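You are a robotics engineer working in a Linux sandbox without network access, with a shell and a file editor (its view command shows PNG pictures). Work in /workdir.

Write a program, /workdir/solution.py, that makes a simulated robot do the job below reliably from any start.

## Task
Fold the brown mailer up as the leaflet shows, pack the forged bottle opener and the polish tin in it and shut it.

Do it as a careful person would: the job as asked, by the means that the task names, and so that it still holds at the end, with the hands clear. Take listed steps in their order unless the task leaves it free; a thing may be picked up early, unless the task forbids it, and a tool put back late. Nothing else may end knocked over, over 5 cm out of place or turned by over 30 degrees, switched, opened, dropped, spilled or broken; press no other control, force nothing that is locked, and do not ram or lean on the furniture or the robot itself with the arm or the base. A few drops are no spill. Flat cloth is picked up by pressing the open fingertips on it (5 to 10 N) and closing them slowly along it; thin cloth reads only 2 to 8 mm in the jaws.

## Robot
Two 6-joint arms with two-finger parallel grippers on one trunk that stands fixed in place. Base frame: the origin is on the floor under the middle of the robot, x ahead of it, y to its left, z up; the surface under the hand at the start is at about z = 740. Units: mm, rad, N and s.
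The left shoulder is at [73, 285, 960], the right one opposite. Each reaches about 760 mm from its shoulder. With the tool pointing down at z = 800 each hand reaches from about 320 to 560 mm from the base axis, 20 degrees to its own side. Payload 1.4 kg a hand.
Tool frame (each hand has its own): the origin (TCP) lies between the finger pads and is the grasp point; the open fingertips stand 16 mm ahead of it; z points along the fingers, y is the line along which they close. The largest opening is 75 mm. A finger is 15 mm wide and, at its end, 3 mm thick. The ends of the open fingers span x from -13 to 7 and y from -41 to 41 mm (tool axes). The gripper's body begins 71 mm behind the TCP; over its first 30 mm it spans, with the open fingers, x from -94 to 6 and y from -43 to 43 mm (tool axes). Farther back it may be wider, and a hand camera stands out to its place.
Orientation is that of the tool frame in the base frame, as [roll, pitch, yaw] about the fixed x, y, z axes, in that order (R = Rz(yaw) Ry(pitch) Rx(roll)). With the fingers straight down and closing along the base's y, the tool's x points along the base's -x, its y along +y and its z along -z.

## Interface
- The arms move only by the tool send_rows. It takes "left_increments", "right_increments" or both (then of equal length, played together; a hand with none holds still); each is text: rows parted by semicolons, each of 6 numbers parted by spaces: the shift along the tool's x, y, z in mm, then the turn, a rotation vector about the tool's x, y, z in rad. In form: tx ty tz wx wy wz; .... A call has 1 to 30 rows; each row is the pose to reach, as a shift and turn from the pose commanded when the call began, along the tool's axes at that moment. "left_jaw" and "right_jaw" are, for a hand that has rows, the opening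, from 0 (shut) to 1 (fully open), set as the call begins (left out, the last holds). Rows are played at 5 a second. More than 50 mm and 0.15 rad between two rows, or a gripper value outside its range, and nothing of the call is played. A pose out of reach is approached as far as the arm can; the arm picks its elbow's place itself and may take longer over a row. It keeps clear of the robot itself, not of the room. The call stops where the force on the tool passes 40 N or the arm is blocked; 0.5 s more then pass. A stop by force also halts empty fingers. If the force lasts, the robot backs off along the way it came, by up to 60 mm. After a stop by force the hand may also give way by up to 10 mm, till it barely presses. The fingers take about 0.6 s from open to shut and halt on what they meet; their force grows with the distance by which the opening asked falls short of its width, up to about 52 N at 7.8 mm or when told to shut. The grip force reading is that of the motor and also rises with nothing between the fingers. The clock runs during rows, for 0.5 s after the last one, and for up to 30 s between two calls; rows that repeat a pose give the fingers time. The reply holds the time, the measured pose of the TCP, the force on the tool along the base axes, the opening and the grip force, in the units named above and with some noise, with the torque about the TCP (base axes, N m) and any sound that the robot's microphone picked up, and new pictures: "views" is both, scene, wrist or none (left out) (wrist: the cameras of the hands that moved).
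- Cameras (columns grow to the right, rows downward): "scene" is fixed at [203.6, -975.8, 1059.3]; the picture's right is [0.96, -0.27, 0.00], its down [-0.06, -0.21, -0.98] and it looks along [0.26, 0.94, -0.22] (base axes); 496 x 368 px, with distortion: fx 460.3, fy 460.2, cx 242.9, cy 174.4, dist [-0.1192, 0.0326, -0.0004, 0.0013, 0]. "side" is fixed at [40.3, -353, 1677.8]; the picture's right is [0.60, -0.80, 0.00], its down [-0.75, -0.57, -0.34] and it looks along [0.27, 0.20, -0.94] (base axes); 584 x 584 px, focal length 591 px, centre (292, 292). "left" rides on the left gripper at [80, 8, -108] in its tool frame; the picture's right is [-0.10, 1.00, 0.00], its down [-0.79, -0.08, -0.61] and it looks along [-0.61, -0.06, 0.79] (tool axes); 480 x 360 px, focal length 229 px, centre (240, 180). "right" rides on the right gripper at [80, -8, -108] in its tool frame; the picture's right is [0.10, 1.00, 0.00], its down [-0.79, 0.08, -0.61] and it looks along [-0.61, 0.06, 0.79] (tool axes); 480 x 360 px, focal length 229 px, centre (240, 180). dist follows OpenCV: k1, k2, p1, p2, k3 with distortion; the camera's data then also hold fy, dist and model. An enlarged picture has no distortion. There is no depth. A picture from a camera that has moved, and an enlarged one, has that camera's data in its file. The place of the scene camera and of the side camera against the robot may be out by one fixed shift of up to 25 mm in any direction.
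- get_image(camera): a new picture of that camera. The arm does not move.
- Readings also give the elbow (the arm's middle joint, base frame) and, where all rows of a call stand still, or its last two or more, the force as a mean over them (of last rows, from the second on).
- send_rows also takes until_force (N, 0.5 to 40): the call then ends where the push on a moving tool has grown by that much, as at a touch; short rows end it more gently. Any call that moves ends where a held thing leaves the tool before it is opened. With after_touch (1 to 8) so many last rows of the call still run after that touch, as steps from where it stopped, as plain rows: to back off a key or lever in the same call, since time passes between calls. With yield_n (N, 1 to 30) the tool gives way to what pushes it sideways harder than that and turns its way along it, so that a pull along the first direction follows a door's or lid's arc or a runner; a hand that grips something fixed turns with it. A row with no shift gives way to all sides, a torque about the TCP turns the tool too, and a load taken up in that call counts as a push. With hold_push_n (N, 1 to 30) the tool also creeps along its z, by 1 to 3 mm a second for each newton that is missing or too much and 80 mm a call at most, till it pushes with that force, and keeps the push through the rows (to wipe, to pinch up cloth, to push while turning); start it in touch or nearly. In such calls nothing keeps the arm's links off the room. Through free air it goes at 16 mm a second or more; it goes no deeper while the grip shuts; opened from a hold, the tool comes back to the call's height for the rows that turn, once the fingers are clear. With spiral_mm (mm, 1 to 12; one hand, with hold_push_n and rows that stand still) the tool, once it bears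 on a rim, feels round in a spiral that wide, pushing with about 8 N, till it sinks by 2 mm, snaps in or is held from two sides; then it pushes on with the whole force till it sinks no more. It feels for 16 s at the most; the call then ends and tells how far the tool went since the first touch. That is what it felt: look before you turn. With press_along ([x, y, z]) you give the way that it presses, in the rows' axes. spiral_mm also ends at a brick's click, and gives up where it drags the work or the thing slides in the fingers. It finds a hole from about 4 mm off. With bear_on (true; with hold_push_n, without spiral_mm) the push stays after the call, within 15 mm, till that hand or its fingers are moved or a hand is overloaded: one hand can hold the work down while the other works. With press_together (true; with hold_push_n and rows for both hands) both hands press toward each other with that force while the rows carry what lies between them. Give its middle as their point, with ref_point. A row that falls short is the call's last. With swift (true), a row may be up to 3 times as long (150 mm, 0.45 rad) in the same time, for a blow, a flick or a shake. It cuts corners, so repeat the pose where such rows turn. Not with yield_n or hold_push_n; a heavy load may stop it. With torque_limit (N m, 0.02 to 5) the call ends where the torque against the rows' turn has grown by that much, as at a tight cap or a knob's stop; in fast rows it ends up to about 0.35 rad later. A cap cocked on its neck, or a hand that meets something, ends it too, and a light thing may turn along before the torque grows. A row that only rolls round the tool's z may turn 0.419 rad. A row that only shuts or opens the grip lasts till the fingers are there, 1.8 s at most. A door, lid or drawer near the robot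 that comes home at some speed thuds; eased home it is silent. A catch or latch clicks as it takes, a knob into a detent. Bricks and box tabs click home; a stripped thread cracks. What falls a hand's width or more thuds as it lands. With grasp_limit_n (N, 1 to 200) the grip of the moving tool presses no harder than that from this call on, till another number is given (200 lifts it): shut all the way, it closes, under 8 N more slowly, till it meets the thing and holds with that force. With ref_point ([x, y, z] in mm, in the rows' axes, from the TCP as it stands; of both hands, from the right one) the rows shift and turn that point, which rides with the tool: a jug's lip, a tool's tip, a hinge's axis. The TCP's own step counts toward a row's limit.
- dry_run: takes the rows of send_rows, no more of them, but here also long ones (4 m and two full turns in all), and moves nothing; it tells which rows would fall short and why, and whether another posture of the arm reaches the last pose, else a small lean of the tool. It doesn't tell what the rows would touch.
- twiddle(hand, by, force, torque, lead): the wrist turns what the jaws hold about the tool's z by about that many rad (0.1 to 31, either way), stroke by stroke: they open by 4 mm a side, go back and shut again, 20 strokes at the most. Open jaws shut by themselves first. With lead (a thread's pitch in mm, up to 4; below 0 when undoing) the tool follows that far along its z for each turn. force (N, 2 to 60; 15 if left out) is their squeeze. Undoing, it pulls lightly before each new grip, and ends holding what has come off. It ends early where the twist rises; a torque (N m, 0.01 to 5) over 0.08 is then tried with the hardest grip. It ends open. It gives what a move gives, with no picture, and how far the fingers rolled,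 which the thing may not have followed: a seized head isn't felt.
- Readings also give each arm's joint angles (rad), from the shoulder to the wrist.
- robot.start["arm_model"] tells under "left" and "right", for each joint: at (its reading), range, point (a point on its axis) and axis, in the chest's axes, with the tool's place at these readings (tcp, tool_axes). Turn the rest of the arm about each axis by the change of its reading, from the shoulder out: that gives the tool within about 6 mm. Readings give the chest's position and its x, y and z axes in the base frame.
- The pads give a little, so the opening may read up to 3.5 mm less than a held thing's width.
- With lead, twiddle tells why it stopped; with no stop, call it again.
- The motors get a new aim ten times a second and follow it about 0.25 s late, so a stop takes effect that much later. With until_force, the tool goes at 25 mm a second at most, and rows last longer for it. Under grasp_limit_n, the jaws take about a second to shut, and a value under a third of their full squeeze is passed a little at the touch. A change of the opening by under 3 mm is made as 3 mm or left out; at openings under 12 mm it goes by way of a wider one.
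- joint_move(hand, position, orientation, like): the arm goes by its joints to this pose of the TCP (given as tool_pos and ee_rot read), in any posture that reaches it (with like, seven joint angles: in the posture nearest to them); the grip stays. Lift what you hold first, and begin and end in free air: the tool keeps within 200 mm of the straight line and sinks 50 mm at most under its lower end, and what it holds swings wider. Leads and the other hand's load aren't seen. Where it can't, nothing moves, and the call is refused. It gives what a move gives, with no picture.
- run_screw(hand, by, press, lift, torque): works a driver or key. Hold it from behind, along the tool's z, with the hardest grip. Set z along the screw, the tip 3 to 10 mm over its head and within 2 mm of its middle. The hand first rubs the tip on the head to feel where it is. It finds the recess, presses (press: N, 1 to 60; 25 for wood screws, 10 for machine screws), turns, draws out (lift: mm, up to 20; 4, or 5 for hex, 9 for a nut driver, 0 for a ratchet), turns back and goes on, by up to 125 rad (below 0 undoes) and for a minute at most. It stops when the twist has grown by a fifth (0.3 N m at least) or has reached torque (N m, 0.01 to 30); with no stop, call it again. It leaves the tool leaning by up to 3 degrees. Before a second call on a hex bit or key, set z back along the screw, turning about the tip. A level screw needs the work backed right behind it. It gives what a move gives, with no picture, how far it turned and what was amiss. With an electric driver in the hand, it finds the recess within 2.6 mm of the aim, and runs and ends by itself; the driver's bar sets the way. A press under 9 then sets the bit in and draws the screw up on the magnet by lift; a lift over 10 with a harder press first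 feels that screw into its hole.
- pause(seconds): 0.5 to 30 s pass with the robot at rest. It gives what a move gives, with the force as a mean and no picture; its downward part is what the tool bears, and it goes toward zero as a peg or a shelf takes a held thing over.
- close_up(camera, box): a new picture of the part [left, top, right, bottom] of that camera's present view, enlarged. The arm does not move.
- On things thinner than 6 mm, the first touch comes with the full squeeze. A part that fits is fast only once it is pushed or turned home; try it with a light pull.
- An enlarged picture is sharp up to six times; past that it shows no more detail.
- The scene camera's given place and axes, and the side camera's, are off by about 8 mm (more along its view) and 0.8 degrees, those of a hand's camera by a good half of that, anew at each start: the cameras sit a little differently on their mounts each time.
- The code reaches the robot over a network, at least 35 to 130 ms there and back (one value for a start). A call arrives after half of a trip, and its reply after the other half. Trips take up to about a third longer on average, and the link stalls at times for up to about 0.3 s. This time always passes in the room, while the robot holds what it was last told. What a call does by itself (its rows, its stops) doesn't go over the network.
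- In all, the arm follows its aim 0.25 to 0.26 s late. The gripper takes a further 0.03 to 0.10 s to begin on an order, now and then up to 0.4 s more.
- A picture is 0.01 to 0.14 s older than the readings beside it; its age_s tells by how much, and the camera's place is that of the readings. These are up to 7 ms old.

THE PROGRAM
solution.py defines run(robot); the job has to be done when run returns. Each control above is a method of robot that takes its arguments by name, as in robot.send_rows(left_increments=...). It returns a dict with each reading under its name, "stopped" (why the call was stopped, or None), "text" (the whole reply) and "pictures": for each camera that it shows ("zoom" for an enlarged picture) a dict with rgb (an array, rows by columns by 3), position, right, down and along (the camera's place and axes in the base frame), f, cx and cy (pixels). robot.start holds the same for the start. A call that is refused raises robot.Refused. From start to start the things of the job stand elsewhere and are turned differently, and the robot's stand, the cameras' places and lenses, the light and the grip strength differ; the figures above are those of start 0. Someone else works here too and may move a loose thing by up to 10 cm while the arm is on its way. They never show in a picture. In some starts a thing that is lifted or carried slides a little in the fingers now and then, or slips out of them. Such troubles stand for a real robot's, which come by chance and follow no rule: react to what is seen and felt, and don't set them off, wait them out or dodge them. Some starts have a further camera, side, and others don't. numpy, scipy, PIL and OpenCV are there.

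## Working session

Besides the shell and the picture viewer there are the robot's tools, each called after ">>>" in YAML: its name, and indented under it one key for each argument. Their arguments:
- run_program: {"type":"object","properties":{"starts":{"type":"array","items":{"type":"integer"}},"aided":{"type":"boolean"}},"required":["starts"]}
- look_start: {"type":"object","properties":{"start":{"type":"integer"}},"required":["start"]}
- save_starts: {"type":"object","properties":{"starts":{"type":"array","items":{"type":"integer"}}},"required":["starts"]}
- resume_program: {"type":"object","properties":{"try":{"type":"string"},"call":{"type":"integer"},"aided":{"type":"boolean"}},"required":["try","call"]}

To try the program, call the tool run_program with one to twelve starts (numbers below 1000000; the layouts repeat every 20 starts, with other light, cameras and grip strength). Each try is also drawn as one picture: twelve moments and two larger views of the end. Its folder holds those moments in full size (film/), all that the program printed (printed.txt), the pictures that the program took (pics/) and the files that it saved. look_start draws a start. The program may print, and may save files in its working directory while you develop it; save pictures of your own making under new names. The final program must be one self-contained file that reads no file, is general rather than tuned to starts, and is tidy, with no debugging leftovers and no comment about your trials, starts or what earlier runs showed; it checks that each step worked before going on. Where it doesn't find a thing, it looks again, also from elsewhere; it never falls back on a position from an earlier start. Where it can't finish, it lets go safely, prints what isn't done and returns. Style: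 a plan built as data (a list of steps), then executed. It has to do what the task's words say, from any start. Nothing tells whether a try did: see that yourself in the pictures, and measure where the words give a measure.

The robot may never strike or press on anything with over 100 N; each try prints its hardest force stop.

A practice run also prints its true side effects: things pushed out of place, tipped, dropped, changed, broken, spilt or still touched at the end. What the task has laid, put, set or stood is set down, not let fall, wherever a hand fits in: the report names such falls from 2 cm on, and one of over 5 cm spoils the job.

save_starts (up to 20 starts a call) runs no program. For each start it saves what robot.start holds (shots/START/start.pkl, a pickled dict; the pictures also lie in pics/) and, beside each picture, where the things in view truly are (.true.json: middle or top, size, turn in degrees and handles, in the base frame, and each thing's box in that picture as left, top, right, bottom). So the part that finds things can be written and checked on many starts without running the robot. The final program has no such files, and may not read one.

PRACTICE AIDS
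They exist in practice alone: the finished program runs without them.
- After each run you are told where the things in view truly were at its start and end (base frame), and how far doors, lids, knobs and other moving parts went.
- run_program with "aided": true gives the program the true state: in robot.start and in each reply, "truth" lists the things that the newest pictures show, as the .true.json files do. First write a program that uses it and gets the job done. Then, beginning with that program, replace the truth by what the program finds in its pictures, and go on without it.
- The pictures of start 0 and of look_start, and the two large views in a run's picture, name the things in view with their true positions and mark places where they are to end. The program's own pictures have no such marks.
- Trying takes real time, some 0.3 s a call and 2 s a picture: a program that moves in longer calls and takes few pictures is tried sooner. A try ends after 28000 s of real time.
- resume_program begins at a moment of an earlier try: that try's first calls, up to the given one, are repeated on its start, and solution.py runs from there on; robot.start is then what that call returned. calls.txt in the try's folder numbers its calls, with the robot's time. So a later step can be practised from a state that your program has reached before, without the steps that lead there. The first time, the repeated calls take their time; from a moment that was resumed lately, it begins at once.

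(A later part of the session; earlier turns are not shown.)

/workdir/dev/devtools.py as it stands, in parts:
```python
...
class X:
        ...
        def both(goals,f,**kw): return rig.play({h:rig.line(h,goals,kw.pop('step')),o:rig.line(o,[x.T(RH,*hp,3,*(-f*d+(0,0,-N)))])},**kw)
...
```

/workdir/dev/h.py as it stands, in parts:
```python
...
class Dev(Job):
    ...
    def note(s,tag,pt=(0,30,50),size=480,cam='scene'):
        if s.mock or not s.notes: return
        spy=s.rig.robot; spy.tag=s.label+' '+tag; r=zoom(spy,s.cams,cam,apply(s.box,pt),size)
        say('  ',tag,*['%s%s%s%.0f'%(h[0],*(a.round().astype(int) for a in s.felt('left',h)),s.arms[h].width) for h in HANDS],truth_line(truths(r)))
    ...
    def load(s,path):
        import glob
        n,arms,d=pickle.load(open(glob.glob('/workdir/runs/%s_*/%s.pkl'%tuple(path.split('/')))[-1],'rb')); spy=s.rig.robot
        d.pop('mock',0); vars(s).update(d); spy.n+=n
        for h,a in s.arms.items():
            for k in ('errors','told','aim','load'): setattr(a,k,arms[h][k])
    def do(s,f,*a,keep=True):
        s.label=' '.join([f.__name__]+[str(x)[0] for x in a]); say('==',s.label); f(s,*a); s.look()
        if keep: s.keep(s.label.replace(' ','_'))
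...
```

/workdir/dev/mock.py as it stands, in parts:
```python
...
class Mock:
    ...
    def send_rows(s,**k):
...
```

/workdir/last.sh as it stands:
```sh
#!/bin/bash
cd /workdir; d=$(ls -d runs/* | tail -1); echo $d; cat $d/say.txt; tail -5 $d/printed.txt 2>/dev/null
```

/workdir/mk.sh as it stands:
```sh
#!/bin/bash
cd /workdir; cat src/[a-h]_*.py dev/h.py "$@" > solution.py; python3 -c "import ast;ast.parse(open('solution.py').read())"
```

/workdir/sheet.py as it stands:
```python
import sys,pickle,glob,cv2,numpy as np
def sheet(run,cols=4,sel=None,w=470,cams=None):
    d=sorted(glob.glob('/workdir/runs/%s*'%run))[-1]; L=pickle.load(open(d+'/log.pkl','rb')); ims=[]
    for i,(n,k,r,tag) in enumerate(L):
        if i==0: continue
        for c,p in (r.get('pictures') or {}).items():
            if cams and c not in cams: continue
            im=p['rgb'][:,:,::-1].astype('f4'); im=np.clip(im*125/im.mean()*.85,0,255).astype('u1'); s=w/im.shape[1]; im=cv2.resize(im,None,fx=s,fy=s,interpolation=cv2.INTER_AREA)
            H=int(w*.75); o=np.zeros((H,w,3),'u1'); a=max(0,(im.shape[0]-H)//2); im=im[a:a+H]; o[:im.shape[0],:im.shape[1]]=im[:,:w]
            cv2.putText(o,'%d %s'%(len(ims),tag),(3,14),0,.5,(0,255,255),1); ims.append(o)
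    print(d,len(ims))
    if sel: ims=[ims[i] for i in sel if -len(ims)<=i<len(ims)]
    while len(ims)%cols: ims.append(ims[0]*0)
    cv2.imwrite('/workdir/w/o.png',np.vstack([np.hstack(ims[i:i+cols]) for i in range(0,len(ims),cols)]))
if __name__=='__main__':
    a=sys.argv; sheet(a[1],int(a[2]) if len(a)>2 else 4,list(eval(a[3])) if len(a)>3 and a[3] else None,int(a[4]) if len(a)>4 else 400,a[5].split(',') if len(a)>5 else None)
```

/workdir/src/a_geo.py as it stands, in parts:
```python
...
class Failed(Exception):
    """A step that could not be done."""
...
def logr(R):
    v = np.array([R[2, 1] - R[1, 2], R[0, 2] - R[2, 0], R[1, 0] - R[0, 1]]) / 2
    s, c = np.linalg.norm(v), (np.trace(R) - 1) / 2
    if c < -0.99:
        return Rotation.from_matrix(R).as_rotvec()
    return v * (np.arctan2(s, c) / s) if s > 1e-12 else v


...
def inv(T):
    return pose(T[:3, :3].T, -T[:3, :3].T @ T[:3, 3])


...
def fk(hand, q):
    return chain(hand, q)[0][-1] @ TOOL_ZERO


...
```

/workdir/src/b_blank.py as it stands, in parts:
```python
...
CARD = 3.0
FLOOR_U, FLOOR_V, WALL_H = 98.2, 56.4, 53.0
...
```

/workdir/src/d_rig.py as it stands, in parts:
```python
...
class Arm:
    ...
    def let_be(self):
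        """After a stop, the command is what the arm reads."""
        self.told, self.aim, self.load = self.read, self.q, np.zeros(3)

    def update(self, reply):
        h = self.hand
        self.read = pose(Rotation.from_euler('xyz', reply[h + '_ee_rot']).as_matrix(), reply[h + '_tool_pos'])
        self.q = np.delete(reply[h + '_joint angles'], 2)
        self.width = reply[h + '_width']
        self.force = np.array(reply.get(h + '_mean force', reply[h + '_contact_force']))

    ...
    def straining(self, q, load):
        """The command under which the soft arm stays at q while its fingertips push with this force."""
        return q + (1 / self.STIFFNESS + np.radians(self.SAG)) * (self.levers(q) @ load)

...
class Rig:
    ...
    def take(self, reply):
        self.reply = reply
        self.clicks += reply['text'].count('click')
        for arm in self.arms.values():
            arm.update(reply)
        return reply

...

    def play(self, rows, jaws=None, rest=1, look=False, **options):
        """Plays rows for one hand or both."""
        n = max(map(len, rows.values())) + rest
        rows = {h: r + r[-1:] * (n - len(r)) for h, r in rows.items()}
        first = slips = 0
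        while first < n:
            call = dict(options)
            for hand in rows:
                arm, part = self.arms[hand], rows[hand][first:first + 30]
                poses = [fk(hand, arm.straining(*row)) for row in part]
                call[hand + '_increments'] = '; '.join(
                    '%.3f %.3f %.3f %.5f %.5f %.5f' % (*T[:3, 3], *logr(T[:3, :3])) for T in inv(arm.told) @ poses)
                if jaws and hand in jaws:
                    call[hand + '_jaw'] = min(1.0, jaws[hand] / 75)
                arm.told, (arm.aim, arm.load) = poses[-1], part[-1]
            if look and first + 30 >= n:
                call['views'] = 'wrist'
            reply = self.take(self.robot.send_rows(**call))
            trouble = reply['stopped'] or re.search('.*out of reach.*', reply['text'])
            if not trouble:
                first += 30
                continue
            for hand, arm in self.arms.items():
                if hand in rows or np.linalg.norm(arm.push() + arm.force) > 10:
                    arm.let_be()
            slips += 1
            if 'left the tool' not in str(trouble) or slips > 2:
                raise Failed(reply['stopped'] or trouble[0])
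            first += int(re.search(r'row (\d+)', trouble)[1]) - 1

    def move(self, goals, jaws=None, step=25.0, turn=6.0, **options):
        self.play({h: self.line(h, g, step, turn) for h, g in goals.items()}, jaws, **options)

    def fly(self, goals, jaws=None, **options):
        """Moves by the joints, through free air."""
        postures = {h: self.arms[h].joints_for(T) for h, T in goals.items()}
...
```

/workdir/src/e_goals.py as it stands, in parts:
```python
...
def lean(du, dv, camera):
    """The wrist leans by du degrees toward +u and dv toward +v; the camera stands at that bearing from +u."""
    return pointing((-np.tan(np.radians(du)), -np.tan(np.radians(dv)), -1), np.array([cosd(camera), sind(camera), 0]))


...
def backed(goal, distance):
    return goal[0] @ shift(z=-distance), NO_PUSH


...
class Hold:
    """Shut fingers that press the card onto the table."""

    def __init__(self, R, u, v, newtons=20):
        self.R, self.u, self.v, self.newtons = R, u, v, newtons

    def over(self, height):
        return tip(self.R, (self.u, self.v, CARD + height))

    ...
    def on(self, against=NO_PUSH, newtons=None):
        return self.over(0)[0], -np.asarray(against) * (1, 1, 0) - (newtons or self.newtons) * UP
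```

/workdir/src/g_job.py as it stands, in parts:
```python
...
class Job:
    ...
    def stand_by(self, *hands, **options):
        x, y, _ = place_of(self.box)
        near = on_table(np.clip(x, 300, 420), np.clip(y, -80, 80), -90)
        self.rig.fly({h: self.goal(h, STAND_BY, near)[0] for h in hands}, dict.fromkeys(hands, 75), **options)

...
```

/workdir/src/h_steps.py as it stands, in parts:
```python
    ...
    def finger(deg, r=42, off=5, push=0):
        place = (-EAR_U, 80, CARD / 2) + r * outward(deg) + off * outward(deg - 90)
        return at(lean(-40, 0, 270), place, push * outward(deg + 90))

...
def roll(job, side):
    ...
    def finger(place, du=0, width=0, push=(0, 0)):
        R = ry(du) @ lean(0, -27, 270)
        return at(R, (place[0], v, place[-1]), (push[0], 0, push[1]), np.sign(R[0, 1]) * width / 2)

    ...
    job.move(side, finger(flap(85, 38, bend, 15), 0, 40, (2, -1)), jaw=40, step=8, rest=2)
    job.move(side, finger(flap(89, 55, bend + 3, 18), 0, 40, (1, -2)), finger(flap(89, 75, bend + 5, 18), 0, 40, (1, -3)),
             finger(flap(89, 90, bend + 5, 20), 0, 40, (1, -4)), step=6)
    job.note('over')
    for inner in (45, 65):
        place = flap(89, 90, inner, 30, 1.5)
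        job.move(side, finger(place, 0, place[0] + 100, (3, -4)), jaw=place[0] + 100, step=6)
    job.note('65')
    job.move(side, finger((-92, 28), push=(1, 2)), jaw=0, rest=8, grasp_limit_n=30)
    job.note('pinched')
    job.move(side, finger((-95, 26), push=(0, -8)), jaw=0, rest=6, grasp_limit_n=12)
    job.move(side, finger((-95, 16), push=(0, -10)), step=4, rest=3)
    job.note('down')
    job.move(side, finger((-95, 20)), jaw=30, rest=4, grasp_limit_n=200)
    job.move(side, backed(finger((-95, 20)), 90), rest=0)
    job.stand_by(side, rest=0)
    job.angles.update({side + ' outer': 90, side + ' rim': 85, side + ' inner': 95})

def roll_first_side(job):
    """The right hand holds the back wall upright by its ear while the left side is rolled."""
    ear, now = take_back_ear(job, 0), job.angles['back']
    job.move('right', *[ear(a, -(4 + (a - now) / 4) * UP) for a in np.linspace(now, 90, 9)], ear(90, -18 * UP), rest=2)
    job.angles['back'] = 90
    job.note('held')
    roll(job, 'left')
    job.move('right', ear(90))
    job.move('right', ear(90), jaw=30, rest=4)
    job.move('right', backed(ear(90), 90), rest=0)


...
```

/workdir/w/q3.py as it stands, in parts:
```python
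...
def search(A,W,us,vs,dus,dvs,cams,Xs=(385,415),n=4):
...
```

>>> resume_program:
  try: "062_start4"
  call: 227
  aided: true

```text
start 4: the program ran to its end; ended at 540 s after 11 calls; force stops 0; side effects: wares box right back ear is still touched; picture: runs/064_start4/film.png
truly, at the start (base frame, mm): brown mailer middle [350.0, -43.0, 741.0], turned -95.0 degrees; forged bottle opener middle [582.0, -356.0, 750.0], turned -98.0 degrees; brown mailer inside top [354.0, -43.0, 743.0], turned -95.0 degrees; polish tin middle [524.0, 154.0, 750.0], turned -44.0 degrees; brown mailer left inner wall middle [365.0, 141.0, 741.0], turned to 0.0 degrees (shut 90.0, open 0.0); brown mailer right inner wall middle [335.0, -227.0, 741.0], turned to 0.0 degrees (shut 90.0, open 0.0); brown mailer left wall top middle [362.0, 111.0, 741.0], turned to 0.0 degrees (shut 90.0, open 0.0); brown mailer right wall top middle [337.0, -197.0, 741.0], turned to 0.0 degrees (shut 90.0, open 0.0); brown mailer left front ear middle [278.0, 83.0, 741.0], turned to -0.0 degrees (shut 90.0, open 0.0); brown mailer left outer wall middle [360.0, 82.0, 741.0], turned to -0.0 degrees (shut 90.0, open 0.0); brown mailer right front ear middle [259.0, -156.0, 741.0], turned to -0.0 degrees (shut 90.0, open 0.0); brown mailer right outer wall middle [340.0, -168.0, 741.0], turned to -0.0 degrees (shut 90.0, open 0.0); brown mailer left back ear middle [441.0, 70.0, 741.0], turned to 0.0 degrees (shut 90.0, open 0.0)
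truly, at the end (base frame, mm): brown mailer middle [421.0, -27.0, 742.0], turned -93.0 degrees; forged bottle opener middle [582.0, -356.0, 750.0], turned -98.0 degrees; brown mailer inside top [425.0, -27.0, 743.0], turned -93.0 degrees; polish tin middle [524.0, 154.0, 750.0], turned -44.0 degrees; brown mailer left inner wall middle [425.0, 65.0, 770.0], turned to 99.0 degrees (shut 90.0, open 0.0); brown mailer left outer wall middle [426.0, 72.0, 769.0], turned to 89.5 degrees (shut 90.0, open 0.0); brown mailer left front ear middle [393.0, 70.0, 768.0], turned to 89.5 degrees (shut 90.0, open 0.0); brown mailer right back ear middle [448.0, -123.0, 768.0], turned to 91.4 degrees (shut 90.0, open 0.0); brown mailer left wall top middle [426.0, 68.0, 796.0], turned to 80.1 degrees (shut 90.0, open 0.0); brown mailer right front ear middle [383.0, -117.0, 768.0], turned to 95.4 degrees (shut 90.0, open 0.0); brown mailer right outer wall middle [414.0, -151.0, 742.0], turned to 0.4 degrees (shut 90.0, open 0.0); brown mailer left back ear middle [458.0, 67.0, 768.0], turned to 89.5 degrees (shut 90.0, open 0.0); brown mailer right wall top middle [412.0, -181.0, 743.0], turned to 18.1 degrees (shut 90.0, open 0.0); brown mailer right inner wall middle [411.0, -203.0, 762.0], turned to 25.5 degrees (shut 90.0, open 0.0); brown mailer right lid wing middle [475.0, -136.0, 851.0], turned to 0.2 degrees (shut 90.0, open 0.0); brown mailer front wall middle [363.0, -24.0, 768.0], turned to 87.7 degrees (shut 90.0, open 0.0)
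truly, parts that move: brown mailer left inner wall turns from 90 (shut) to 0 (open) degrees: 0 at the start, 0 to 111.5 on the way, 99 at the end; brown mailer right inner wall turns from 90 (shut) to 0 (open) degrees: 0 at the start, 0 to 25.7 on the way, 25.5 at the end; brown mailer left wall top turns from 90 (shut) to 0 (open) degrees: 0 at the start, 0 to 88.5 on the way, 80.1 at the end; brown mailer right wall top turns from 90 (shut) to 0 (open) degrees: 0 at the start, 0 to 18.3 on the way, 18.1 at the end; brown mailer left front ear turns from 90 (shut) to 0 (open) degrees: -0 at the start, -9.8 to 160 on the way, 89.5 at the end; brown mailer left outer wall turns from 90 (shut) to 0 (open) degrees: -0 at the start, -0.1 to 90.5 on the way, 89.5 at the end; brown mailer right front ear turns from 90 (shut) to 0 (open) degrees: -0 at the start, -9.8 to 160.2 on the way, 95.4 at the end; brown mailer right outer wall turns from 90 (shut) to 0 (open) degrees: -0 at the start, -0.1 to 1.6 on the way, 0.4 at the end
```

```bash
cd /workdir && ./last.sh
```

```text
runs/064_start4
   200 l[-89  -4  31][ 1  1 -1]8 r[96 21 23][ 0 -1  1]2 [422, -28, 742] -94 0 | back 88, front 84, Lback ear 90, Lfront ear 90, Linner 112, Louter 90, Lrim 68, Rback ear 91, Rfront ear 96, Rinner 26, Rrim 18
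     F 56.6 8.4
  ~~ 217 heard: click, click
   10 l[-89   1  31][-1 -1 -7]9 r[96 21 23][ 0 -1  1]2 [422, -28, 741] -94 0 | back 88, front 84, Lback ear 90, Lfront ear 90, Linner 100, Louter 90, Lrim 80, Rback ear 91, Rfront ear 96, Rinner 26, Rrim 18
     F 12.6 9.4
   drag l[-88   3  22][ -1  -2 -11]9 r[96 21 23][ 0 -1  1]2 [422, -28, 741] -94 0 | back 88, front 84, Lback ear 90, Lfront ear 90, Linner 100, Louter 90, Lrim 81, Rback ear 91, Rfront ear 96, Rinner 26, Rrim 18
     F 11.9 9.4
   14mm l[-93  -8  23][-1  0  4]14 r[95 21 23][ 0 -1  1]2 [421, -27, 742] -93 0 | back 88, front 88, Lback ear 90, Lfront ear 90, Linner 99, Louter 90, Lrim 80, Rback ear 91, Rfront ear 95, Rinner 26, Rrim 18
     F 0.1 14.2
   open l[-93  -8  20][0 1 0]30 r[94 21 24][ 0 -1  2]2 [421, -27, 742] -93 0 | back 88, front 88, Lback ear 90, Lfront ear 90, Linner 99, Louter 90, Lrim 80, Rback ear 91, Rfront ear 95, Rinner 26, Rrim 18
     F 0.0 30.2
```

```bash
cd /workdir && python3 - <<'E'
s=open('src/d_rig.py').read()
a=s.index('    def play('); b=s.index('    def move(')
s=s[:a]+'''    def play(self, rows, jaws=None, rest=1, look=False, **options):
        """Plays rows for one hand or both."""
        n = max(map(len, rows.values())) + rest
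        rows = {h: r + r[-1:] * (n - len(r)) for h, r in rows.items()}
        slips = 0
        while n > 0:
            call, loaded = dict(options), {h: (a.aim, a.load) for h, a in self.arms.items() if a.load.any()}
            for hand in rows:
                arm, part = self.arms[hand], rows[hand][:30]
                poses = [fk(hand, arm.straining(*row)) for row in part]
                call[hand + '_increments'] = '; '.join(
                    '%.3f %.3f %.3f %.5f %.5f %.5f' % (*T[:3, 3], *logr(T[:3, :3])) for T in inv(arm.told) @ poses)
                if jaws and hand in jaws:
                    call[hand + '_jaw'] = min(1.0, jaws[hand] / 75)
                arm.told, (arm.aim, arm.load) = poses[-1], part[-1]
            if look and n <= 30:
                call['views'] = 'wrist'
            reply = self.take(self.robot.send_rows(**call))
            trouble = reply['stopped'] or re.search('.*out of reach.*', reply['text'])
            if not trouble:
                rows, n = {h: r[30:] for h, r in rows.items()}, n - 30
                continue
            for hand, arm in self.arms.items():
                if hand in rows or reply['stopped']:
                    arm.let_be()
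            slips += 1
            if 'left the tool' not in str(trouble) or slips > 2:
                raise Failed(reply['stopped'] or trouble[0])
            # Card that springs off the fingers ends the call and unloads both arms: load them again and go on.
            done = int(re.search(r'row (\\d+)', trouble)[1]) - 1
            rows = {h: r[done:] for h, r in {**{h: [row] * n for h, row in loaded.items()}, **rows}.items()}
            rows = {h: [(r[0][0], r[0][1] * s) for s in (0.25, 0.5, 0.75)] + r for h, r in rows.items()}
            n += 3 - done

'''+s[b:]
open('src/d_rig.py','w').write(s)
s=open('src/h_steps.py').read()
a=s.index("    job.move(side, finger((-92, 28), push=(1, 2))"); b=s.index('def roll_first_side')
s=s[:a]+'''    clicks = job.rig.clicks
    job.move(side, finger((-92, 28), push=(1, 2)), jaw=0, rest=6)
    job.note('pinched')
    job.move(side, finger((-95, 26), push=(0, -6)), jaw=0, rest=6, grasp_limit_n=10)
    job.move(side, finger((-95, 18), push=(0, -10)), step=4, rest=3)
    job.note('down')
    job.move(side, finger((-95, 24)), jaw=30, rest=4, grasp_limit_n=200)
    job.move(side, backed(finger((-95, 24)), 60), rest=0)
    if job.rig.clicks > clicks:
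        seat = Hold(lean(-10, -15, 180), -95, 0, 20, WALL_H + CARD)
        job.move(side, seat.over(20), jaw=0, rest=2)
        job.move(side, seat.over(6), seat.over(0), seat.on(newtons=4), seat.on(), step=12, rest=2)
        job.note('seated')
        job.move(side, seat.on(newtons=3), seat.over(0), seat.over(40), rest=0)
    job.stand_by(side, rest=0)
    job.angles.update({side + ' outer': 90, side + ' rim': 90, side + ' inner': 90})


'''+s[b:]
open('src/h_steps.py','w').write(s)
s=open('src/e_goals.py').read()
s=s.replace('''    def __init__(self, R, u, v, newtons=20):
        self.R, self.u, self.v, self.newtons = R, u, v, newtons''','''    def __init__(self, R, u, v, newtons=20, w=CARD):
        self.R, self.u, self.v, self.w, self.newtons = R, u, v, w, newtons''').replace('(self.u, self.v, CARD + height)','(self.u, self.v, self.w + height)')
open('src/e_goals.py','w').write(s)
E
cat > dev/y3.py <<'E'
def main(job):
    job.load('062/crease_front_ear_r')
    job.do(roll_first_side)
    if job.angles['left outer']<80 and not job.mock: return
    job.do(roll_second_side)
E
cat dev/mock.py; ./mk.sh dev/y3.py
```

```text
"""Kinematic stand-in for the robot: lints a dev program for reach and clearances."""
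import sys,pickle,glob,runpy,os,numpy as np
from scipy.spatial.transform import Rotation
G=runpy.run_path('/workdir/solution.py'); globals().update({k:v for k,v in G.items() if not k.startswith('__')})
exec(open('/workdir/dev/clear.py').read())
class Mock:
    is_mock=True
    class Refused(Exception): pass
    def __init__(s,r):
        s.q={h:np.delete(r[h+'_joint angles'],2) for h in HANDS}; s.T={h:fk(h,s.q[h]) for h in HANDS}; s.w={h:r[h+'_width'] for h in HANDS}; s.n=0; s.t=0; s.start=s.reply(); s.job=None
    def reply(s):
        r={'stopped':None,'text':'','pictures':{},'t':s.t}
        for h in HANDS:
            r.update({h+'_tool_pos':s.T[h][:3,3],h+'_ee_rot':Rotation.from_matrix(s.T[h][:3,:3]).as_euler('xyz'),h+'_joint angles':np.insert(s.q[h],2,0),h+'_width':s.w[h],h+'_contact_force':[0,0,0],h+'_finger_force':0})
        return r
    def send_rows(s,**k):
        s.n+=1; rows={h:[np.array(x.split(),float) for x in k[h+'_increments'].split(';')] for h in HANDS if h+'_increments' in k}
        T0=dict(s.T); worst={}; job=s.job; f=sys._getframe()
        while f and f.f_code.co_name!='play': f=f.f_back
        plan,first=f.f_locals['rows'],f.f_locals['first']; names=[]
        while f:
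            if 'solution' in f.f_code.co_filename: names.append('%s:%d'%(f.f_code.co_name,f.f_lineno))
            f=f.f_back
        for h in rows:
            if h+'_jaw' in k: s.w[h]=k[h+'_jaw']*75
        for i in range(len(next(iter(rows.values())))):
            s.t+=.2; C={}
            for h in rows:
                T=T0[h]@pose(rotv(rows[h][i][3:]),rows[h][i][:3]); d=inv(s.T[h])@T
                if np.linalg.norm(d[:3,3])>50 or np.linalg.norm(logr(d[:3,:3]))>.15: print(s.n,'ROW TOO LONG',h,i)
                s.T[h]=T; q,e=ik(h,T,s.q[h]); s.q[h]=plan[h][first+i][0]
                if e>1: worst['reach '+h]=-round(e)
                if job.box is not None and not getattr(job,'blind',0):
                    c=clear(inv(job.box)@job.arms[h].tool(s.q[h]),s.w[h],job.angles,tips=False)
                    if c[0]<4: key='%s %s/%s'%(h[0],c[1],c[2]); worst[key]=min(worst.get(key,99),c[0])
            S={h:spheres(h,ik(h,s.T[h],s.q[h])[0],s.w[h]) for h in HANDS}
            for name,d in [('arms',gap(S['left'],S['right']))]+[('plate '+h,plate_gap(S[h])) for h in rows]:
                if d<(24 if name=='arms' else 8): worst[name]=min(worst.get(name,99),round(d))
        s.t+=.6
        if worst: print([n for n in names if n.split(':')[0] not in('play','move','fly','do','main','run','move_both','fly_both')],job.label[-1:],worst)
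        return s.reply()
    def __getattr__(s,n): return lambda **k:s.reply()
d=sorted(glob.glob('/workdir/runs/%s*'%sys.argv[1]))[-1]; L=pickle.load(open(d+'/log.pkl','rb'))
os.makedirs('/tmp/m',exist_ok=True); os.chdir('/tmp/m')
if os.path.exists('say.txt'): os.remove('say.txt')
i=int(sys.argv[2]) if len(sys.argv)>2 else -1
while 'left_joint angles' not in L[i][2]: i-=1
m=Mock(L[i][2]); ARGS=sys.argv[3:]; run.__globals__['ARGS']=ARGS
_b=G['begin']
def begin2(robot):
    job=_b(robot); load=job.load
    def load2(p):
        load(p)
        for h,a in job.arms.items(): m.T[h]=a.told; m.q[h]=a.aim
        job.rig.take(m.reply())
    job.load=load2; return job
run.__globals__['begin']=begin2
run(m)
print('ok',m.n,'calls',round(m.t),'s',[l for l in open('say.txt') if 'FAILED' in l] if os.path.exists('say.txt') else '')
```

```bash
cd /workdir && sed -i "s/plan,first=f.f_locals\['rows'\],f.f_locals\['first'\]/plan,first=f.f_locals['rows'],0/; s/    def __getattr__(s,n): return lambda/    def __getattr__(s,n): return lambda/; s/r={'stopped':None,'text':'',/r={'stopped':None,'text':'click',/" dev/mock.py && python3 dev/mock.py 062 -1 | grep -v "ear\b" | tail
```

```text
['roll:1051', 'roll_first_side:1087'] e {'l finger/left inner': -9}
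['stand_by:751', 'roll:1077', 'roll_first_side:1087'] e {'l finger/tuck': 3}
['roll:1051', 'roll_second_side:1096'] e {'r finger/right inner': -8}
['roll:1073', 'roll_second_side:1096'] e {'arms': 21}
['stand_by:751', 'roll:1077', 'roll_second_side:1096'] e {'r finger/tuck': -1}
ok 45 calls 101 s []
```

>>> resume_program:
  try: "062_start4"
  call: 213
  aided: true

```text
start 4: the program ran to its end; ended at 605 s after 58 calls; force stops 0; side effects: none; picture: runs/065_start4/film.png
truly, at the start (base frame, mm): brown mailer middle [350.0, -43.0, 741.0], turned -95.0 degrees; forged bottle opener middle [582.0, -356.0, 750.0], turned -98.0 degrees; brown mailer inside top [354.0, -43.0, 743.0], turned -95.0 degrees; polish tin middle [524.0, 154.0, 750.0], turned -44.0 degrees; brown mailer left inner wall middle [365.0, 141.0, 741.0], turned to 0.0 degrees (shut 90.0, open 0.0); brown mailer right inner wall middle [335.0, -227.0, 741.0], turned to 0.0 degrees (shut 90.0, open 0.0); brown mailer left wall top middle [362.0, 111.0, 741.0], turned to 0.0 degrees (shut 90.0, open 0.0); brown mailer right wall top middle [337.0, -197.0, 741.0], turned to 0.0 degrees (shut 90.0, open 0.0); brown mailer left front ear middle [278.0, 83.0, 741.0], turned to -0.0 degrees (shut 90.0, open 0.0); brown mailer left outer wall middle [360.0, 82.0, 741.0], turned to -0.0 degrees (shut 90.0, open 0.0); brown mailer right front ear middle [259.0, -156.0, 741.0], turned to -0.0 degrees (shut 90.0, open 0.0); brown mailer right outer wall middle [340.0, -168.0, 741.0], turned to -0.0 degrees (shut 90.0, open 0.0); brown mailer left back ear middle [441.0, 70.0, 741.0], turned to 0.0 degrees (shut 90.0, open 0.0)
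truly, at the end (base frame, mm): brown mailer middle [422.0, -23.0, 741.0], turned -93.0 degrees; forged bottle opener middle [582.0, -356.0, 750.0], turned -98.0 degrees; brown mailer inside top [426.0, -24.0, 743.0], turned -93.0 degrees; polish tin middle [524.0, 154.0, 750.0], turned -44.0 degrees; brown mailer right lid wing middle [474.0, -133.0, 851.0], turned to 0.2 degrees (shut 90.0, open 0.0); brown mailer left lid wing middle [485.0, 80.0, 851.0], turned to 0.1 degrees (shut 90.0, open 0.0); brown mailer left wall top middle [427.0, 72.0, 795.0], turned to 81.5 degrees (shut 90.0, open 0.0); brown mailer right wall top middle [417.0, -118.0, 795.0], turned to 82.6 degrees (shut 90.0, open 0.0); brown mailer left outer wall middle [427.0, 75.0, 768.0], turned to 89.5 degrees (shut 90.0, open 0.0); brown mailer left front ear middle [395.0, 73.0, 767.0], turned to 89.5 degrees (shut 90.0, open 0.0); brown mailer right outer wall middle [416.0, -122.0, 768.0], turned to 89.5 degrees (shut 90.0, open 0.0); brown mailer left inner wall middle [427.0, 68.0, 769.0], turned to 97.6 degrees (shut 90.0, open 0.0); brown mailer right inner wall middle [417.0, -115.0, 769.0], turned to 96.6 degrees (shut 90.0, open 0.0); brown mailer right front ear middle [385.0, -117.0, 767.0], turned to 89.5 degrees (shut 90.0, open 0.0); brown mailer tuck flap middle [481.0, -27.0, 927.0], turned to -0.0 degrees (shut 90.0, open 0.0); brown mailer left back ear middle [459.0, 70.0, 767.0], turned to 89.5 degrees (shut 90.0, open 0.0)
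truly, parts that move: brown mailer left inner wall turns from 90 (shut) to 0 (open) degrees: 0 at the start, 0 to 111.5 on the way, 97.6 at the end; brown mailer right inner wall turns from 90 (shut) to 0 (open) degrees: 0 at the start, 0 to 111.1 on the way, 96.6 at the end; brown mailer left wall top turns from 90 (shut) to 0 (open) degrees: 0 at the start, 0 to 87.9 on the way, 81.5 at the end; brown mailer right wall top turns from 90 (shut) to 0 (open) degrees: 0 at the start, 0 to 98.6 on the way, 82.6 at the end; brown mailer left front ear turns from 90 (shut) to 0 (open) degrees: -0 at the start, -9.8 to 160 on the way, 89.5 at the end; brown mailer left outer wall turns from 90 (shut) to 0 (open) degrees: -0 at the start, -0.1 to 90.5 on the way, 89.5 at the end; brown mailer right front ear turns from 90 (shut) to 0 (open) degrees: -0 at the start, -9.8 to 160.2 on the way, 89.5 at the end; brown mailer right outer wall turns from 90 (shut) to 0 (open) degrees: -0 at the start, -0.1 to 90.6 on the way, 89.5 at the end
```

```bash
cd /workdir && ./last.sh
```

```text
runs/065_start4
== roll_first_side
   held l[-190  -29  190][0 0 0]75 r[89 23 27][  1  -1 -18]2 [419, -25, 742] -94 0 | back 89, front 84, Linner 23, Rback ear 91, Rfront ear 96, Rinner 26, Rrim 18
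   80 l[-94  -5  73][ 2  1 -3]0 r[90 24 27][  1  -1 -18]2 [419, -25, 741] -93 0 | back 89, front 84, Lback ear 89, Lfront ear 95, Linner 31, Louter 81, Lrim 29, Rback ear 91, Rfront ear 96, Rinner 26, Rrim 18
   over l[-88  -5  47][-1 -2 -1]40 r[90 24 27][  1  -1 -18]2 [419, -25, 741] -93 0 | back 89, front 84, Lback ear 91, Lfront ear 95, Linner 46, Louter 90, Lrim 77, Rback ear 91, Rfront ear 96, Rinner 26, Rrim 18
   65 l[-87  -6  30][ 3  1 -6]21 r[90 23 27][  1  -1 -19]2 [419, -25, 741] -93 0 | back 89, front 84, Lback ear 91, Lfront ear 90, Linner 70, Louter 90, Lrim 88, Rback ear 91, Rfront ear 96, Rinner 26, Rrim 18
   pinched l[-93  -7  29][ 2  1 -1]8 r[90 24 28][  1  -1 -18]2 [420, -25, 742] -93 0 | back 89, front 84, Lback ear 90, Lfront ear 90, Linner 112, Louter 90, Lrim 68, Rback ear 91, Rfront ear 96, Rinner 26, Rrim 18
  ~~ 232 heard: click, click
   down l[-91   0  24][  0   0 -13]9 r[90 24 28][  1  -1 -18]2 [420, -25, 741] -93 0 | back 89, front 84, Lback ear 90, Lfront ear 90, Linner 99, Louter 90, Lrim 81, Rback ear 91, Rfront ear 96, Rinner 26, Rrim 18
   seated l[-95   1  56][ -1  -2 -16]0 r[90 24 27][  1  -2 -17]2 [420, -25, 741] -93 0 | back 89, front 84, Lback ear 90, Lfront ear 90, Linner 98, Louter 90, Lrim 82, Rback ear 91, Rfront ear 96, Rinner 26, Rrim 18
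look 244 t=557 [421, -23, 741] -93 0 | back 88, front 88, Lback ear 90, Lfront ear 90, Linner 98, Louter 90, Lrim 82, Rback ear 90, Rfront ear 95, Rinner 26, Rrim 18
checkpoint roll_first_side 244
== roll_second_side
   80 l[-27 -10   6][ -1  -1 -18]0 r[93 -6 72][-1  1 -3]0 [421, -23, 741] -93 0 | back 88, front 88, Lback ear 90, Lfront ear 90, Linner 98, Louter 90, Lrim 82, Rback ear 90, Rfront ear 95, Rinner 33, Router 85, Rrim 27
   over l[-27 -10   6][ -1  -1 -18]0 r[88 -6 49][ 0  1 -7]40 [421, -23, 741] -93 0 | back 88, front 88, Lback ear 90, Lfront ear 90, Linner 98, Louter 90, Lrim 82, Rback ear 91, Rfront ear 95, Rinner 51, Router 90, Rrim 70
   65 l[-27 -10   6][ -1  -1 -18]0 r[88 -7 32][ -4   3 -11]21 [421, -23, 741] -93 0 | back 88, front 88, Lback ear 90, Lfront ear 90, Linner 98, Louter 90, Lrim 82, Rback ear 93, Rfront ear 93, Rinner 58, Router 91, Rrim 99
   pinched l[-27 -10   6][ -1  -1 -18]0 r[94 -7 32][-2  4 -7]8 [421, -23, 741] -93 0 | back 88, front 88, Lback ear 90, Lfront ear 90, Linner 98, Louter 90, Lrim 82, Rback ear 90, Rfront ear 90, Rinner 111, Router 90, Rrim 69
  ~~ 260 heard: click, click
   down l[-27 -10   6][ -1  -1 -18]0 r[92 -2 22][  0   0 -13]9 [421, -23, 741] -93 0 | back 89, front 89, Lback ear 90, Lfront ear 90, Linner 98, Louter 90, Lrim 82, Rback ear 90, Rfront ear 90, Rinner 98, Router 90, Rrim 83
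   seated l[-26  -9   6][ -1  -2 -18]0 r[94  0 58][  1  -1 -19]0 [421, -23, 741] -93 0 | back 89, front 89, Lback ear 90, Lfront ear 90, Linner 98, Louter 90, Lrim 82, Rback ear 90, Rfront ear 90, Rinner 97, Router 90, Rrim 83
look 271 t=605 [422, -23, 741] -93 0 | back 89, front 89, Lfront ear 90, Linner 98, Louter 90, Lrim 82, Rback ear 90, Rfront ear 90, Rinner 97, Router 90, Rrim 83
checkpoint roll_second_side 271
```

```bash
cd /workdir && cat w/lay.py; python3 w/lay.py 2>&1 | head -24; cat dev/clear.py dev/shapes.py w/q.py; python3 sheet.py 065 3 '[-3,-2,-1]' 520
```

```text
import sys; sys.path.insert(0,'w')
from flat import *
ims=[]
Y,X=np.meshgrid(np.arange(600,-600,-3.2),np.arange(900,50,-3.2))
P=np.stack([X,Y,X*0+741],-1).reshape(-1,3)
for i in range(20):
    s=pickle.load(open('shots/%d/start.pkl'%i,'rb')); p=s['pictures']['side']
    x,z=proj(p,campose(p),P); x=x.reshape(X.shape+(2,)).astype('f4')
    im=cv2.remap(p['rgb'][:,:,::-1].copy(),x[...,0],x[...,1],cv2.INTER_LINEAR)
    for a in range(100,900,100):
        for b in range(-500,600,100): cv2.circle(im,(int((600-b)/3.2),int((900-a)/3.2)),2 if (a,b)==(400,0) else 1,(0,0,255) if b==0 else (0,255,0),-1)
    cv2.putText(im,str(i),(5,25),0,0.8,(0,255,255),2); ims.append(im)
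cv2.imwrite('w/o.png',np.vstack([np.hstack(ims[r*5:r*5+5]) for r in range(4)]))
"""Offline clearances: gripper against panels, table, plate and the other arm."""
from scipy.spatial import ConvexHull
exec(open('/workdir/dev/shapes.py').read())
def _pts():
    P={}
    for n,p in PANELS.items():
        o=np.array(p[3],float); u,v=np.meshgrid(np.arange(o[:,0].min(),o[:,0].max(),5),np.arange(o[:,1].min(),o[:,1].max(),5)); m=inside(p[3],u,v)
        q=np.vstack([np.c_[u[m],v[m]],edge_samples(p[3],3)[0],o]); P[n]=np.c_[q,np.full(len(q),1.5)]
    return P
_P=_pts(); _H={}; _C={}
def hulls(W):
    W=round(W)
    if W not in _H:
        parts=gripper_parts(W)+[np.array([(x,y,z) for x in (-14,72) for y in (-8,8) for z in (-96,-118)],float)]
        _H[W]=([ConvexHull(p).equations for p in parts],np.vstack(parts))
    return _H[W]
PARTN=['tip','finger','tip','finger','body','motor','camera','bracket']
def cloud(angles):
    k=tuple(sorted((a,round(b)) for a,b in angles.items()))
    if k not in _C:
        F=panel_frames(angles); _C[k]=(np.vstack([apply(F[n],p) for n,p in _P.items()]),np.concatenate([[n]*len(p) for n,p in _P.items()]))
    return _C[k]
def clear(T,W,angles,skip=(),tips=True):
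    """T: tool in the box frame. Least clearance to the panels, with names."""
    P,N=cloud(angles); m=~np.isin(N,skip) if skip else slice(None); p=apply(inv(T),P[m]); N=N[m]; best=(99,'','')
    for E,name in zip(hulls(W)[0],PARTN):
        if name=='tip' and not tips: continue
        d=(p@E[:,:3].T+E[:,3]).max(1)-1.5; i=d.argmin()
        if d[i]<best[0]: best=(round(d[i]),name,str(N[i]))
    V=hulls(W)[1]; w=apply(T,V[V[:,2]<0])[:,2].min()
    if w<best[0]: best=(round(w),'hand','table')
    return best
MU=np.diag([-1.,1,1,1]); MY=np.diag([1.,-1,1,1])
def own(h,T): return T if h=='left' else MU@T@MY
def hand_spheres(width):
    w=width/2; S=[]
    for s in (1,-1):
        S+=[(x,s*(w+1),13,3) for x in (-4,4)]+[(x,s*(w+3),0,4.5) for x in (-17,-7,3)]+[(x,s*(w+6),-17,7) for x in (-30,-15,0)]+[(x,s*(w+13),-42,13) for x in (-50,-28,-6)]
    S+=[(x,y,-69,11) for x in np.linspace(-83,-4,5) for y in np.linspace(-35,35,5)]
    S+=[(-44,0,z,32) for z in (-105,-135,-166)]
    S+=[(x,0,z,r) for x,z,r in ((0,-100,12),(25,-104,12),(50,-108,12),(72,-112,16),(90,-117,18))]
    return np.array(S,float)
def spheres(h,q,width):
    frames,axes,points=chain(h,q); T=frames[-1]@TOOL_ZERO; H=hand_spheres(width)
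    S=[np.c_[apply(T,H[:,:3]),H[:,3]]]
    for a,b,r,n in ((points[1],points[2],42,6),(points[2],apply(frames[2],(140,0,324)),42,3),(apply(frames[2],(140,0,324)),points[3],32,7),(points[3],points[4],38,3)):
        S.append(np.c_[np.linspace(a,b,n),np.full(n,r)])
    return np.vstack(S+[np.r_[apply(frames[3],(399,0,379)),30]])
def gap(A,B): return (np.linalg.norm(A[:,None,:3]-B[None,:,:3],axis=2)-A[:,None,3]-B[None,:,3]).min()
def plate_gap(S):
    S=S[S[:,2]<1960]
    return (np.hypot(np.maximum(S[:,0]-160,0),np.maximum(S[:,2]-856,0))-S[:,3]).min()
import runpy,pickle,sys,numpy as np
G=runpy.run_path('/workdir/solution.py'); globals().update({k:v for k,v in G.items() if not k.startswith('__')})
exec(open('/workdir/dev/clear.py').read())
ARM={h:Arm(h) for h in HANDS}
for h,a in ARM.items(): a.q=np.array([0.3,0.7,1.3,1.0,1.57,0.0])
def qq(h,X,g,side='left'):
    B=on_table(X,0,-90); T=B@g[0] if side=='left' else B@MIRROR_U@g[0]@MIRROR_Y
    t,short=ik(h,T,ARM[h].q,False); q=t-ARM[h].bend(gravity_torques(h,t),ARM[h].errors)
    return q,(joint_room(q) if short<.3 else -9)
def both_gap(X,gl,gr,wl=0,wr=0):
    a,b=qq('left',X,gl),qq('right',X,gr); A,Bq=spheres('left',a[0],wl),spheres('right',b[0],wr)
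    return round(gap(A,Bq)),round(a[1],2),round(b[1],2),round(min(plate_gap(A),plate_gap(Bq)))
/workdir/runs/065_start4 17
```

View /workdir/w/o.png

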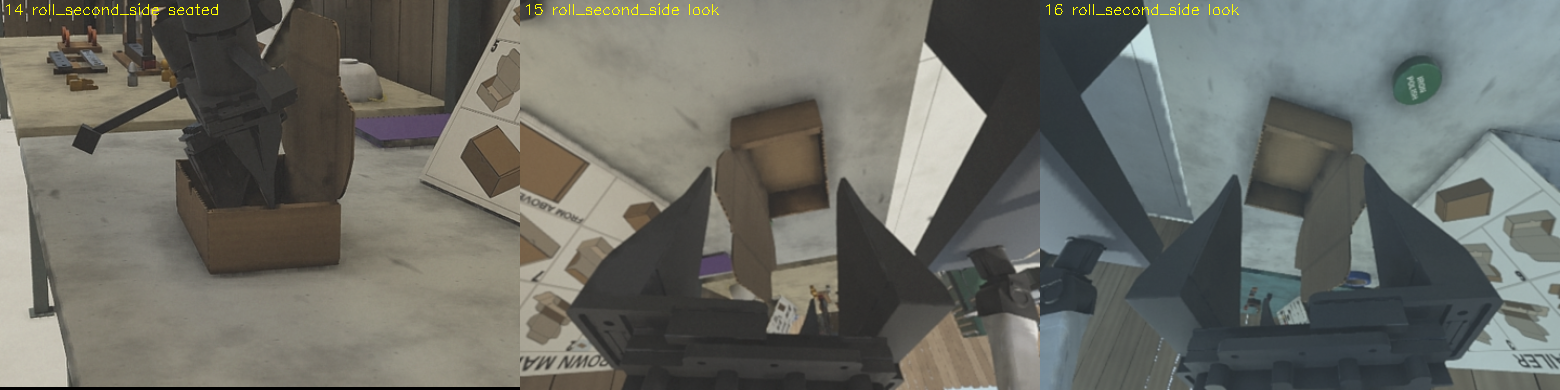

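```bash
cd /workdir && ls shots/0 shots/0/pics; python3 - <<'E'
import json,glob,numpy as np
for i in range(20):
    T={}
    for f in glob.glob('/workdir/shots/%d/**/*.true.json'%i,recursive=True):
        d=json.load(open(f)); d=d if isinstance(d,list) else d.get('things',d)
        for t in d: T[t['name']]=t
    if i==0: print(T['forged bottle opener'],T['polish tin'],list(T))
    m=T['brown mailer']; o=T.get('forged bottle opener'); t=T.get('polish tin')
    f=lambda t,s:'%4d %4d %4d r%d'%(*t['centre'][:2],t['yaw'],np.hypot(t['centre'][0]-60,t['centre'][1]-300*s)) if t else '-'
    print(i,'box %d %d %d'%(*m['centre'][:2],m['yaw']),'| opener',f(o,-1),'| tin',f(t,1), o and o['size'], t and t['size'])
E
```

```text
shots/0:
pics
start.pkl

shots/0/pics:
000_left.json
000_left.png
000_left.true.json
000_right.json
000_right.png
000_right.true.json
000_scene.json
000_scene.png
000_scene.true.json
000_side.json
000_side.png
000_side.true.json
{'name': 'forged bottle opener', 'centre': [541.0, -354.0, 750.0], 'size': [133.0, 38.0, 21.0], 'yaw': -134.0, 'tilt': 0, 'foot_top_z': [740.0, 761.0], 'box': [35, 218, 104, 256]} {'name': 'polish tin', 'centre': [397.0, 161.0, 750.0], 'size': [50.0, 50.0, 20.0], 'yaw': -173.0, 'tilt': 0, 'foot_top_z': [740.0, 760.0], 'box': [311, 144, 343, 174]} ['brown mailer', 'forged bottle opener', 'brown mailer inside', 'polish tin', 'brown mailer left front ear', 'brown mailer left wall top', 'brown mailer left outer wall', 'brown mailer left inner wall', 'brown mailer front wall', 'brown mailer left back ear', 'brown mailer back wall', 'brown mailer left lid wing', 'brown mailer right inner wall', 'brown mailer right back ear', 'brown mailer right wall top', 'brown mailer lid']
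0 box 262 -146 -121 | opener  541 -354 -134 r484 | tin  397  161 -173 r364 [133.0, 38.0, 21.0] [50.0, 50.0, 20.0]
1 box 429 12 -115 | opener  604 -256   82 r545 | tin  615  225 -121 r560 [133.0, 38.0, 21.0] [50.0, 50.0, 20.0]
2 box 340 3 -109 | opener  543 -180 -156 r497 | tin  529  232   66 r473 [133.0, 38.0, 21.0] [50.0, 50.0, 20.0]
3 box 386 -96 -91 | opener  577 -291  169 r517 | tin  527  222  143 r473 [133.0, 38.0, 21.0] [50.0, 50.0, 20.0]
4 box 350 -43 -95 | opener  582 -356  -98 r524 | tin  524  154  -44 r486 [133.0, 38.0, 21.0] [50.0, 50.0, 20.0]
5 box 343 93 -121 | opener  511 -217 -103 r458 | tin  476  359   33 r420 [133.0, 38.0, 21.0] [50.0, 50.0, 20.0]
6 box 508 122 79 | opener  523 -261 -133 r464 | tin  617  431 -136 r572 [133.0, 38.0, 21.0] [50.0, 50.0, 20.0]
7 box 357 -27 -95 | opener  454 -224 -110 r401 | tin  462  273  103 r402 [133.0, 38.0, 21.0] [50.0, 50.0, 20.0]
8 box 374 99 -58 | opener  540 -219  145 r486 | tin  710  210  165 r656 [133.0, 38.0, 21.0] [50.0, 50.0, 20.0]
9 box 349 1 -55 | opener  564 -407  -67 r515 | tin  275  334   74 r217 [133.0, 38.0, 21.0] [50.0, 50.0, 20.0]
10 box 275 -103 -58 | opener  425 -325 -113 r365 | tin  292  208  -74 r249 [133.0, 38.0, 21.0] [50.0, 50.0, 20.0]
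11 box 401 85 75 | opener  366 -226  132 r314 | tin  342  327  123 r283 [133.0, 38.0, 21.0] [50.0, 50.0, 20.0]
12 box 346 -82 -125 | opener  357 -339   31 r299 | tin  316  227   65 r266 [133.0, 38.0, 21.0] [50.0, 50.0, 20.0]
13 box 419 140 -122 | opener  497 -238  -73 r441 | tin  622  400    5 r570 [133.0, 38.0, 21.0] [50.0, 50.0, 20.0]
14 box 334 -61 -73 | opener  376 -364 -136 r322 | tin  304  308   63 r244 [133.0, 38.0, 21.0] [50.0, 50.0, 20.0]
15 box 355 -3 -125 | opener  337 -317  -11 r277 | tin  284  318   -5 r224 [133.0, 38.0, 21.0] [50.0, 50.0, 20.0]
16 box 290 -8 -96 | opener  375 -376 -163 r324 | tin  353  273 -117 r294 [133.0, 38.0, 21.0] [50.0, 50.0, 20.0]
17 box 316 44 -97 | opener  302 -338  132 r244 | tin  478  300  -37 r418 [133.0, 38.0, 21.0] [50.0, 50.0, 20.0]
18 box 315 104 -107 | opener  204 -232  -86 r159 | tin  509  340   -7 r450 [133.0, 38.0, 21.0] [50.0, 50.0, 20.0]
19 box 286 -60 -116 | opener  241 -283  164 r181 | tin  398  396  135 r351 [133.0, 38.0, 21.0] [50.0, 50.0, 20.0]
```

```bash
cd /workdir && python3 - <<'E'
import json,glob,numpy as np,cv2
ims=[]
for i in range(20):
    best=None
    for c in ('right','scene','side'):
        try: d=json.load(open('shots/%d/pics/000_%s.true.json'%(i,c)))
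        except Exception: continue
        d=d if isinstance(d,list) else d.get('things',d)
        for t in d:
            if 'opener' in t['name']:
                b=t['box']; s=(b[2]-b[0])*(b[3]-b[1])
                if best is None or s>best[0]: best=(s,c,b)
    _,c,b=best; im=cv2.imread('shots/%d/pics/000_%s.png'%(i,c)); cx,cy=(b[0]+b[2])/2,(b[1]+b[3])/2; w=max(b[2]-b[0],b[3]-b[1])*.75
    M=np.array([[140/w,0,140-cx*140/w],[0,140/w,110-cy*140/w]]); o=cv2.warpAffine(im,M,(280,220),flags=cv2.INTER_CUBIC); cv2.putText(o,'%d %s'%(i,c),(3,14),0,.5,(0,255,255),1); ims.append(o)
cv2.imwrite('w/o.png',np.vstack([np.hstack(ims[r*5:r*5+5]) for r in range(4)]))
E
```

```text
Traceback (most recent call last):
  File "<stdin>", line 11, in <module>
KeyError: 'box'
```

View /workdir/w/o.png

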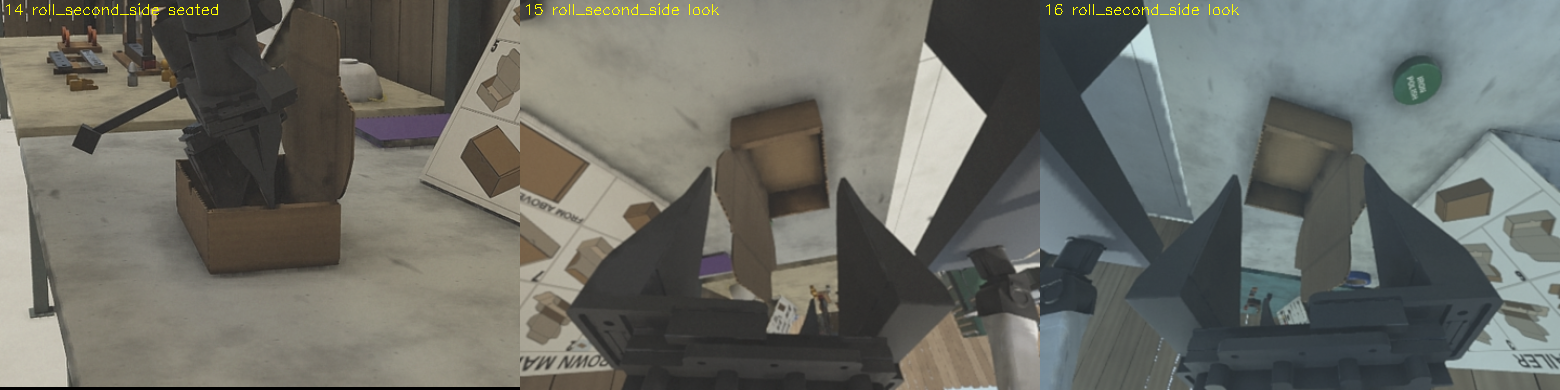

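```bash
cd /workdir && python3 - <<'E'
import json,glob,numpy as np,cv2
ims=[]
for i in range(20):
    best=None
    for c in ('right','scene','side'):
        try: d=json.load(open('shots/%d/pics/000_%s.true.json'%(i,c)))
        except Exception: continue
        d=d if isinstance(d,list) else d.get('things',d)
        for t in d:
            if 'opener' in t['name'] and 'box' in t:
                b=t['box']; s=(b[2]-b[0])*(b[3]-b[1])
                if best is None or s>best[0]: best=(s,c,b)
    _,c,b=best; im=cv2.imread('shots/%d/pics/000_%s.png'%(i,c)); cx,cy=(b[0]+b[2])/2,(b[1]+b[3])/2; w=max(b[2]-b[0],b[3]-b[1])*.75
    M=np.array([[140/w,0,140-cx*140/w],[0,140/w,110-cy*140/w]]); o=cv2.warpAffine(im,M,(280,220),flags=cv2.INTER_CUBIC); cv2.putText(o,'%d %s'%(i,c),(3,14),0,.5,(0,255,255),1); ims.append(o)
cv2.imwrite('w/o.png',np.vstack([np.hstack(ims[r*5:r*5+5]) for r in range(4)]))
E
```

```text
(no output)
```

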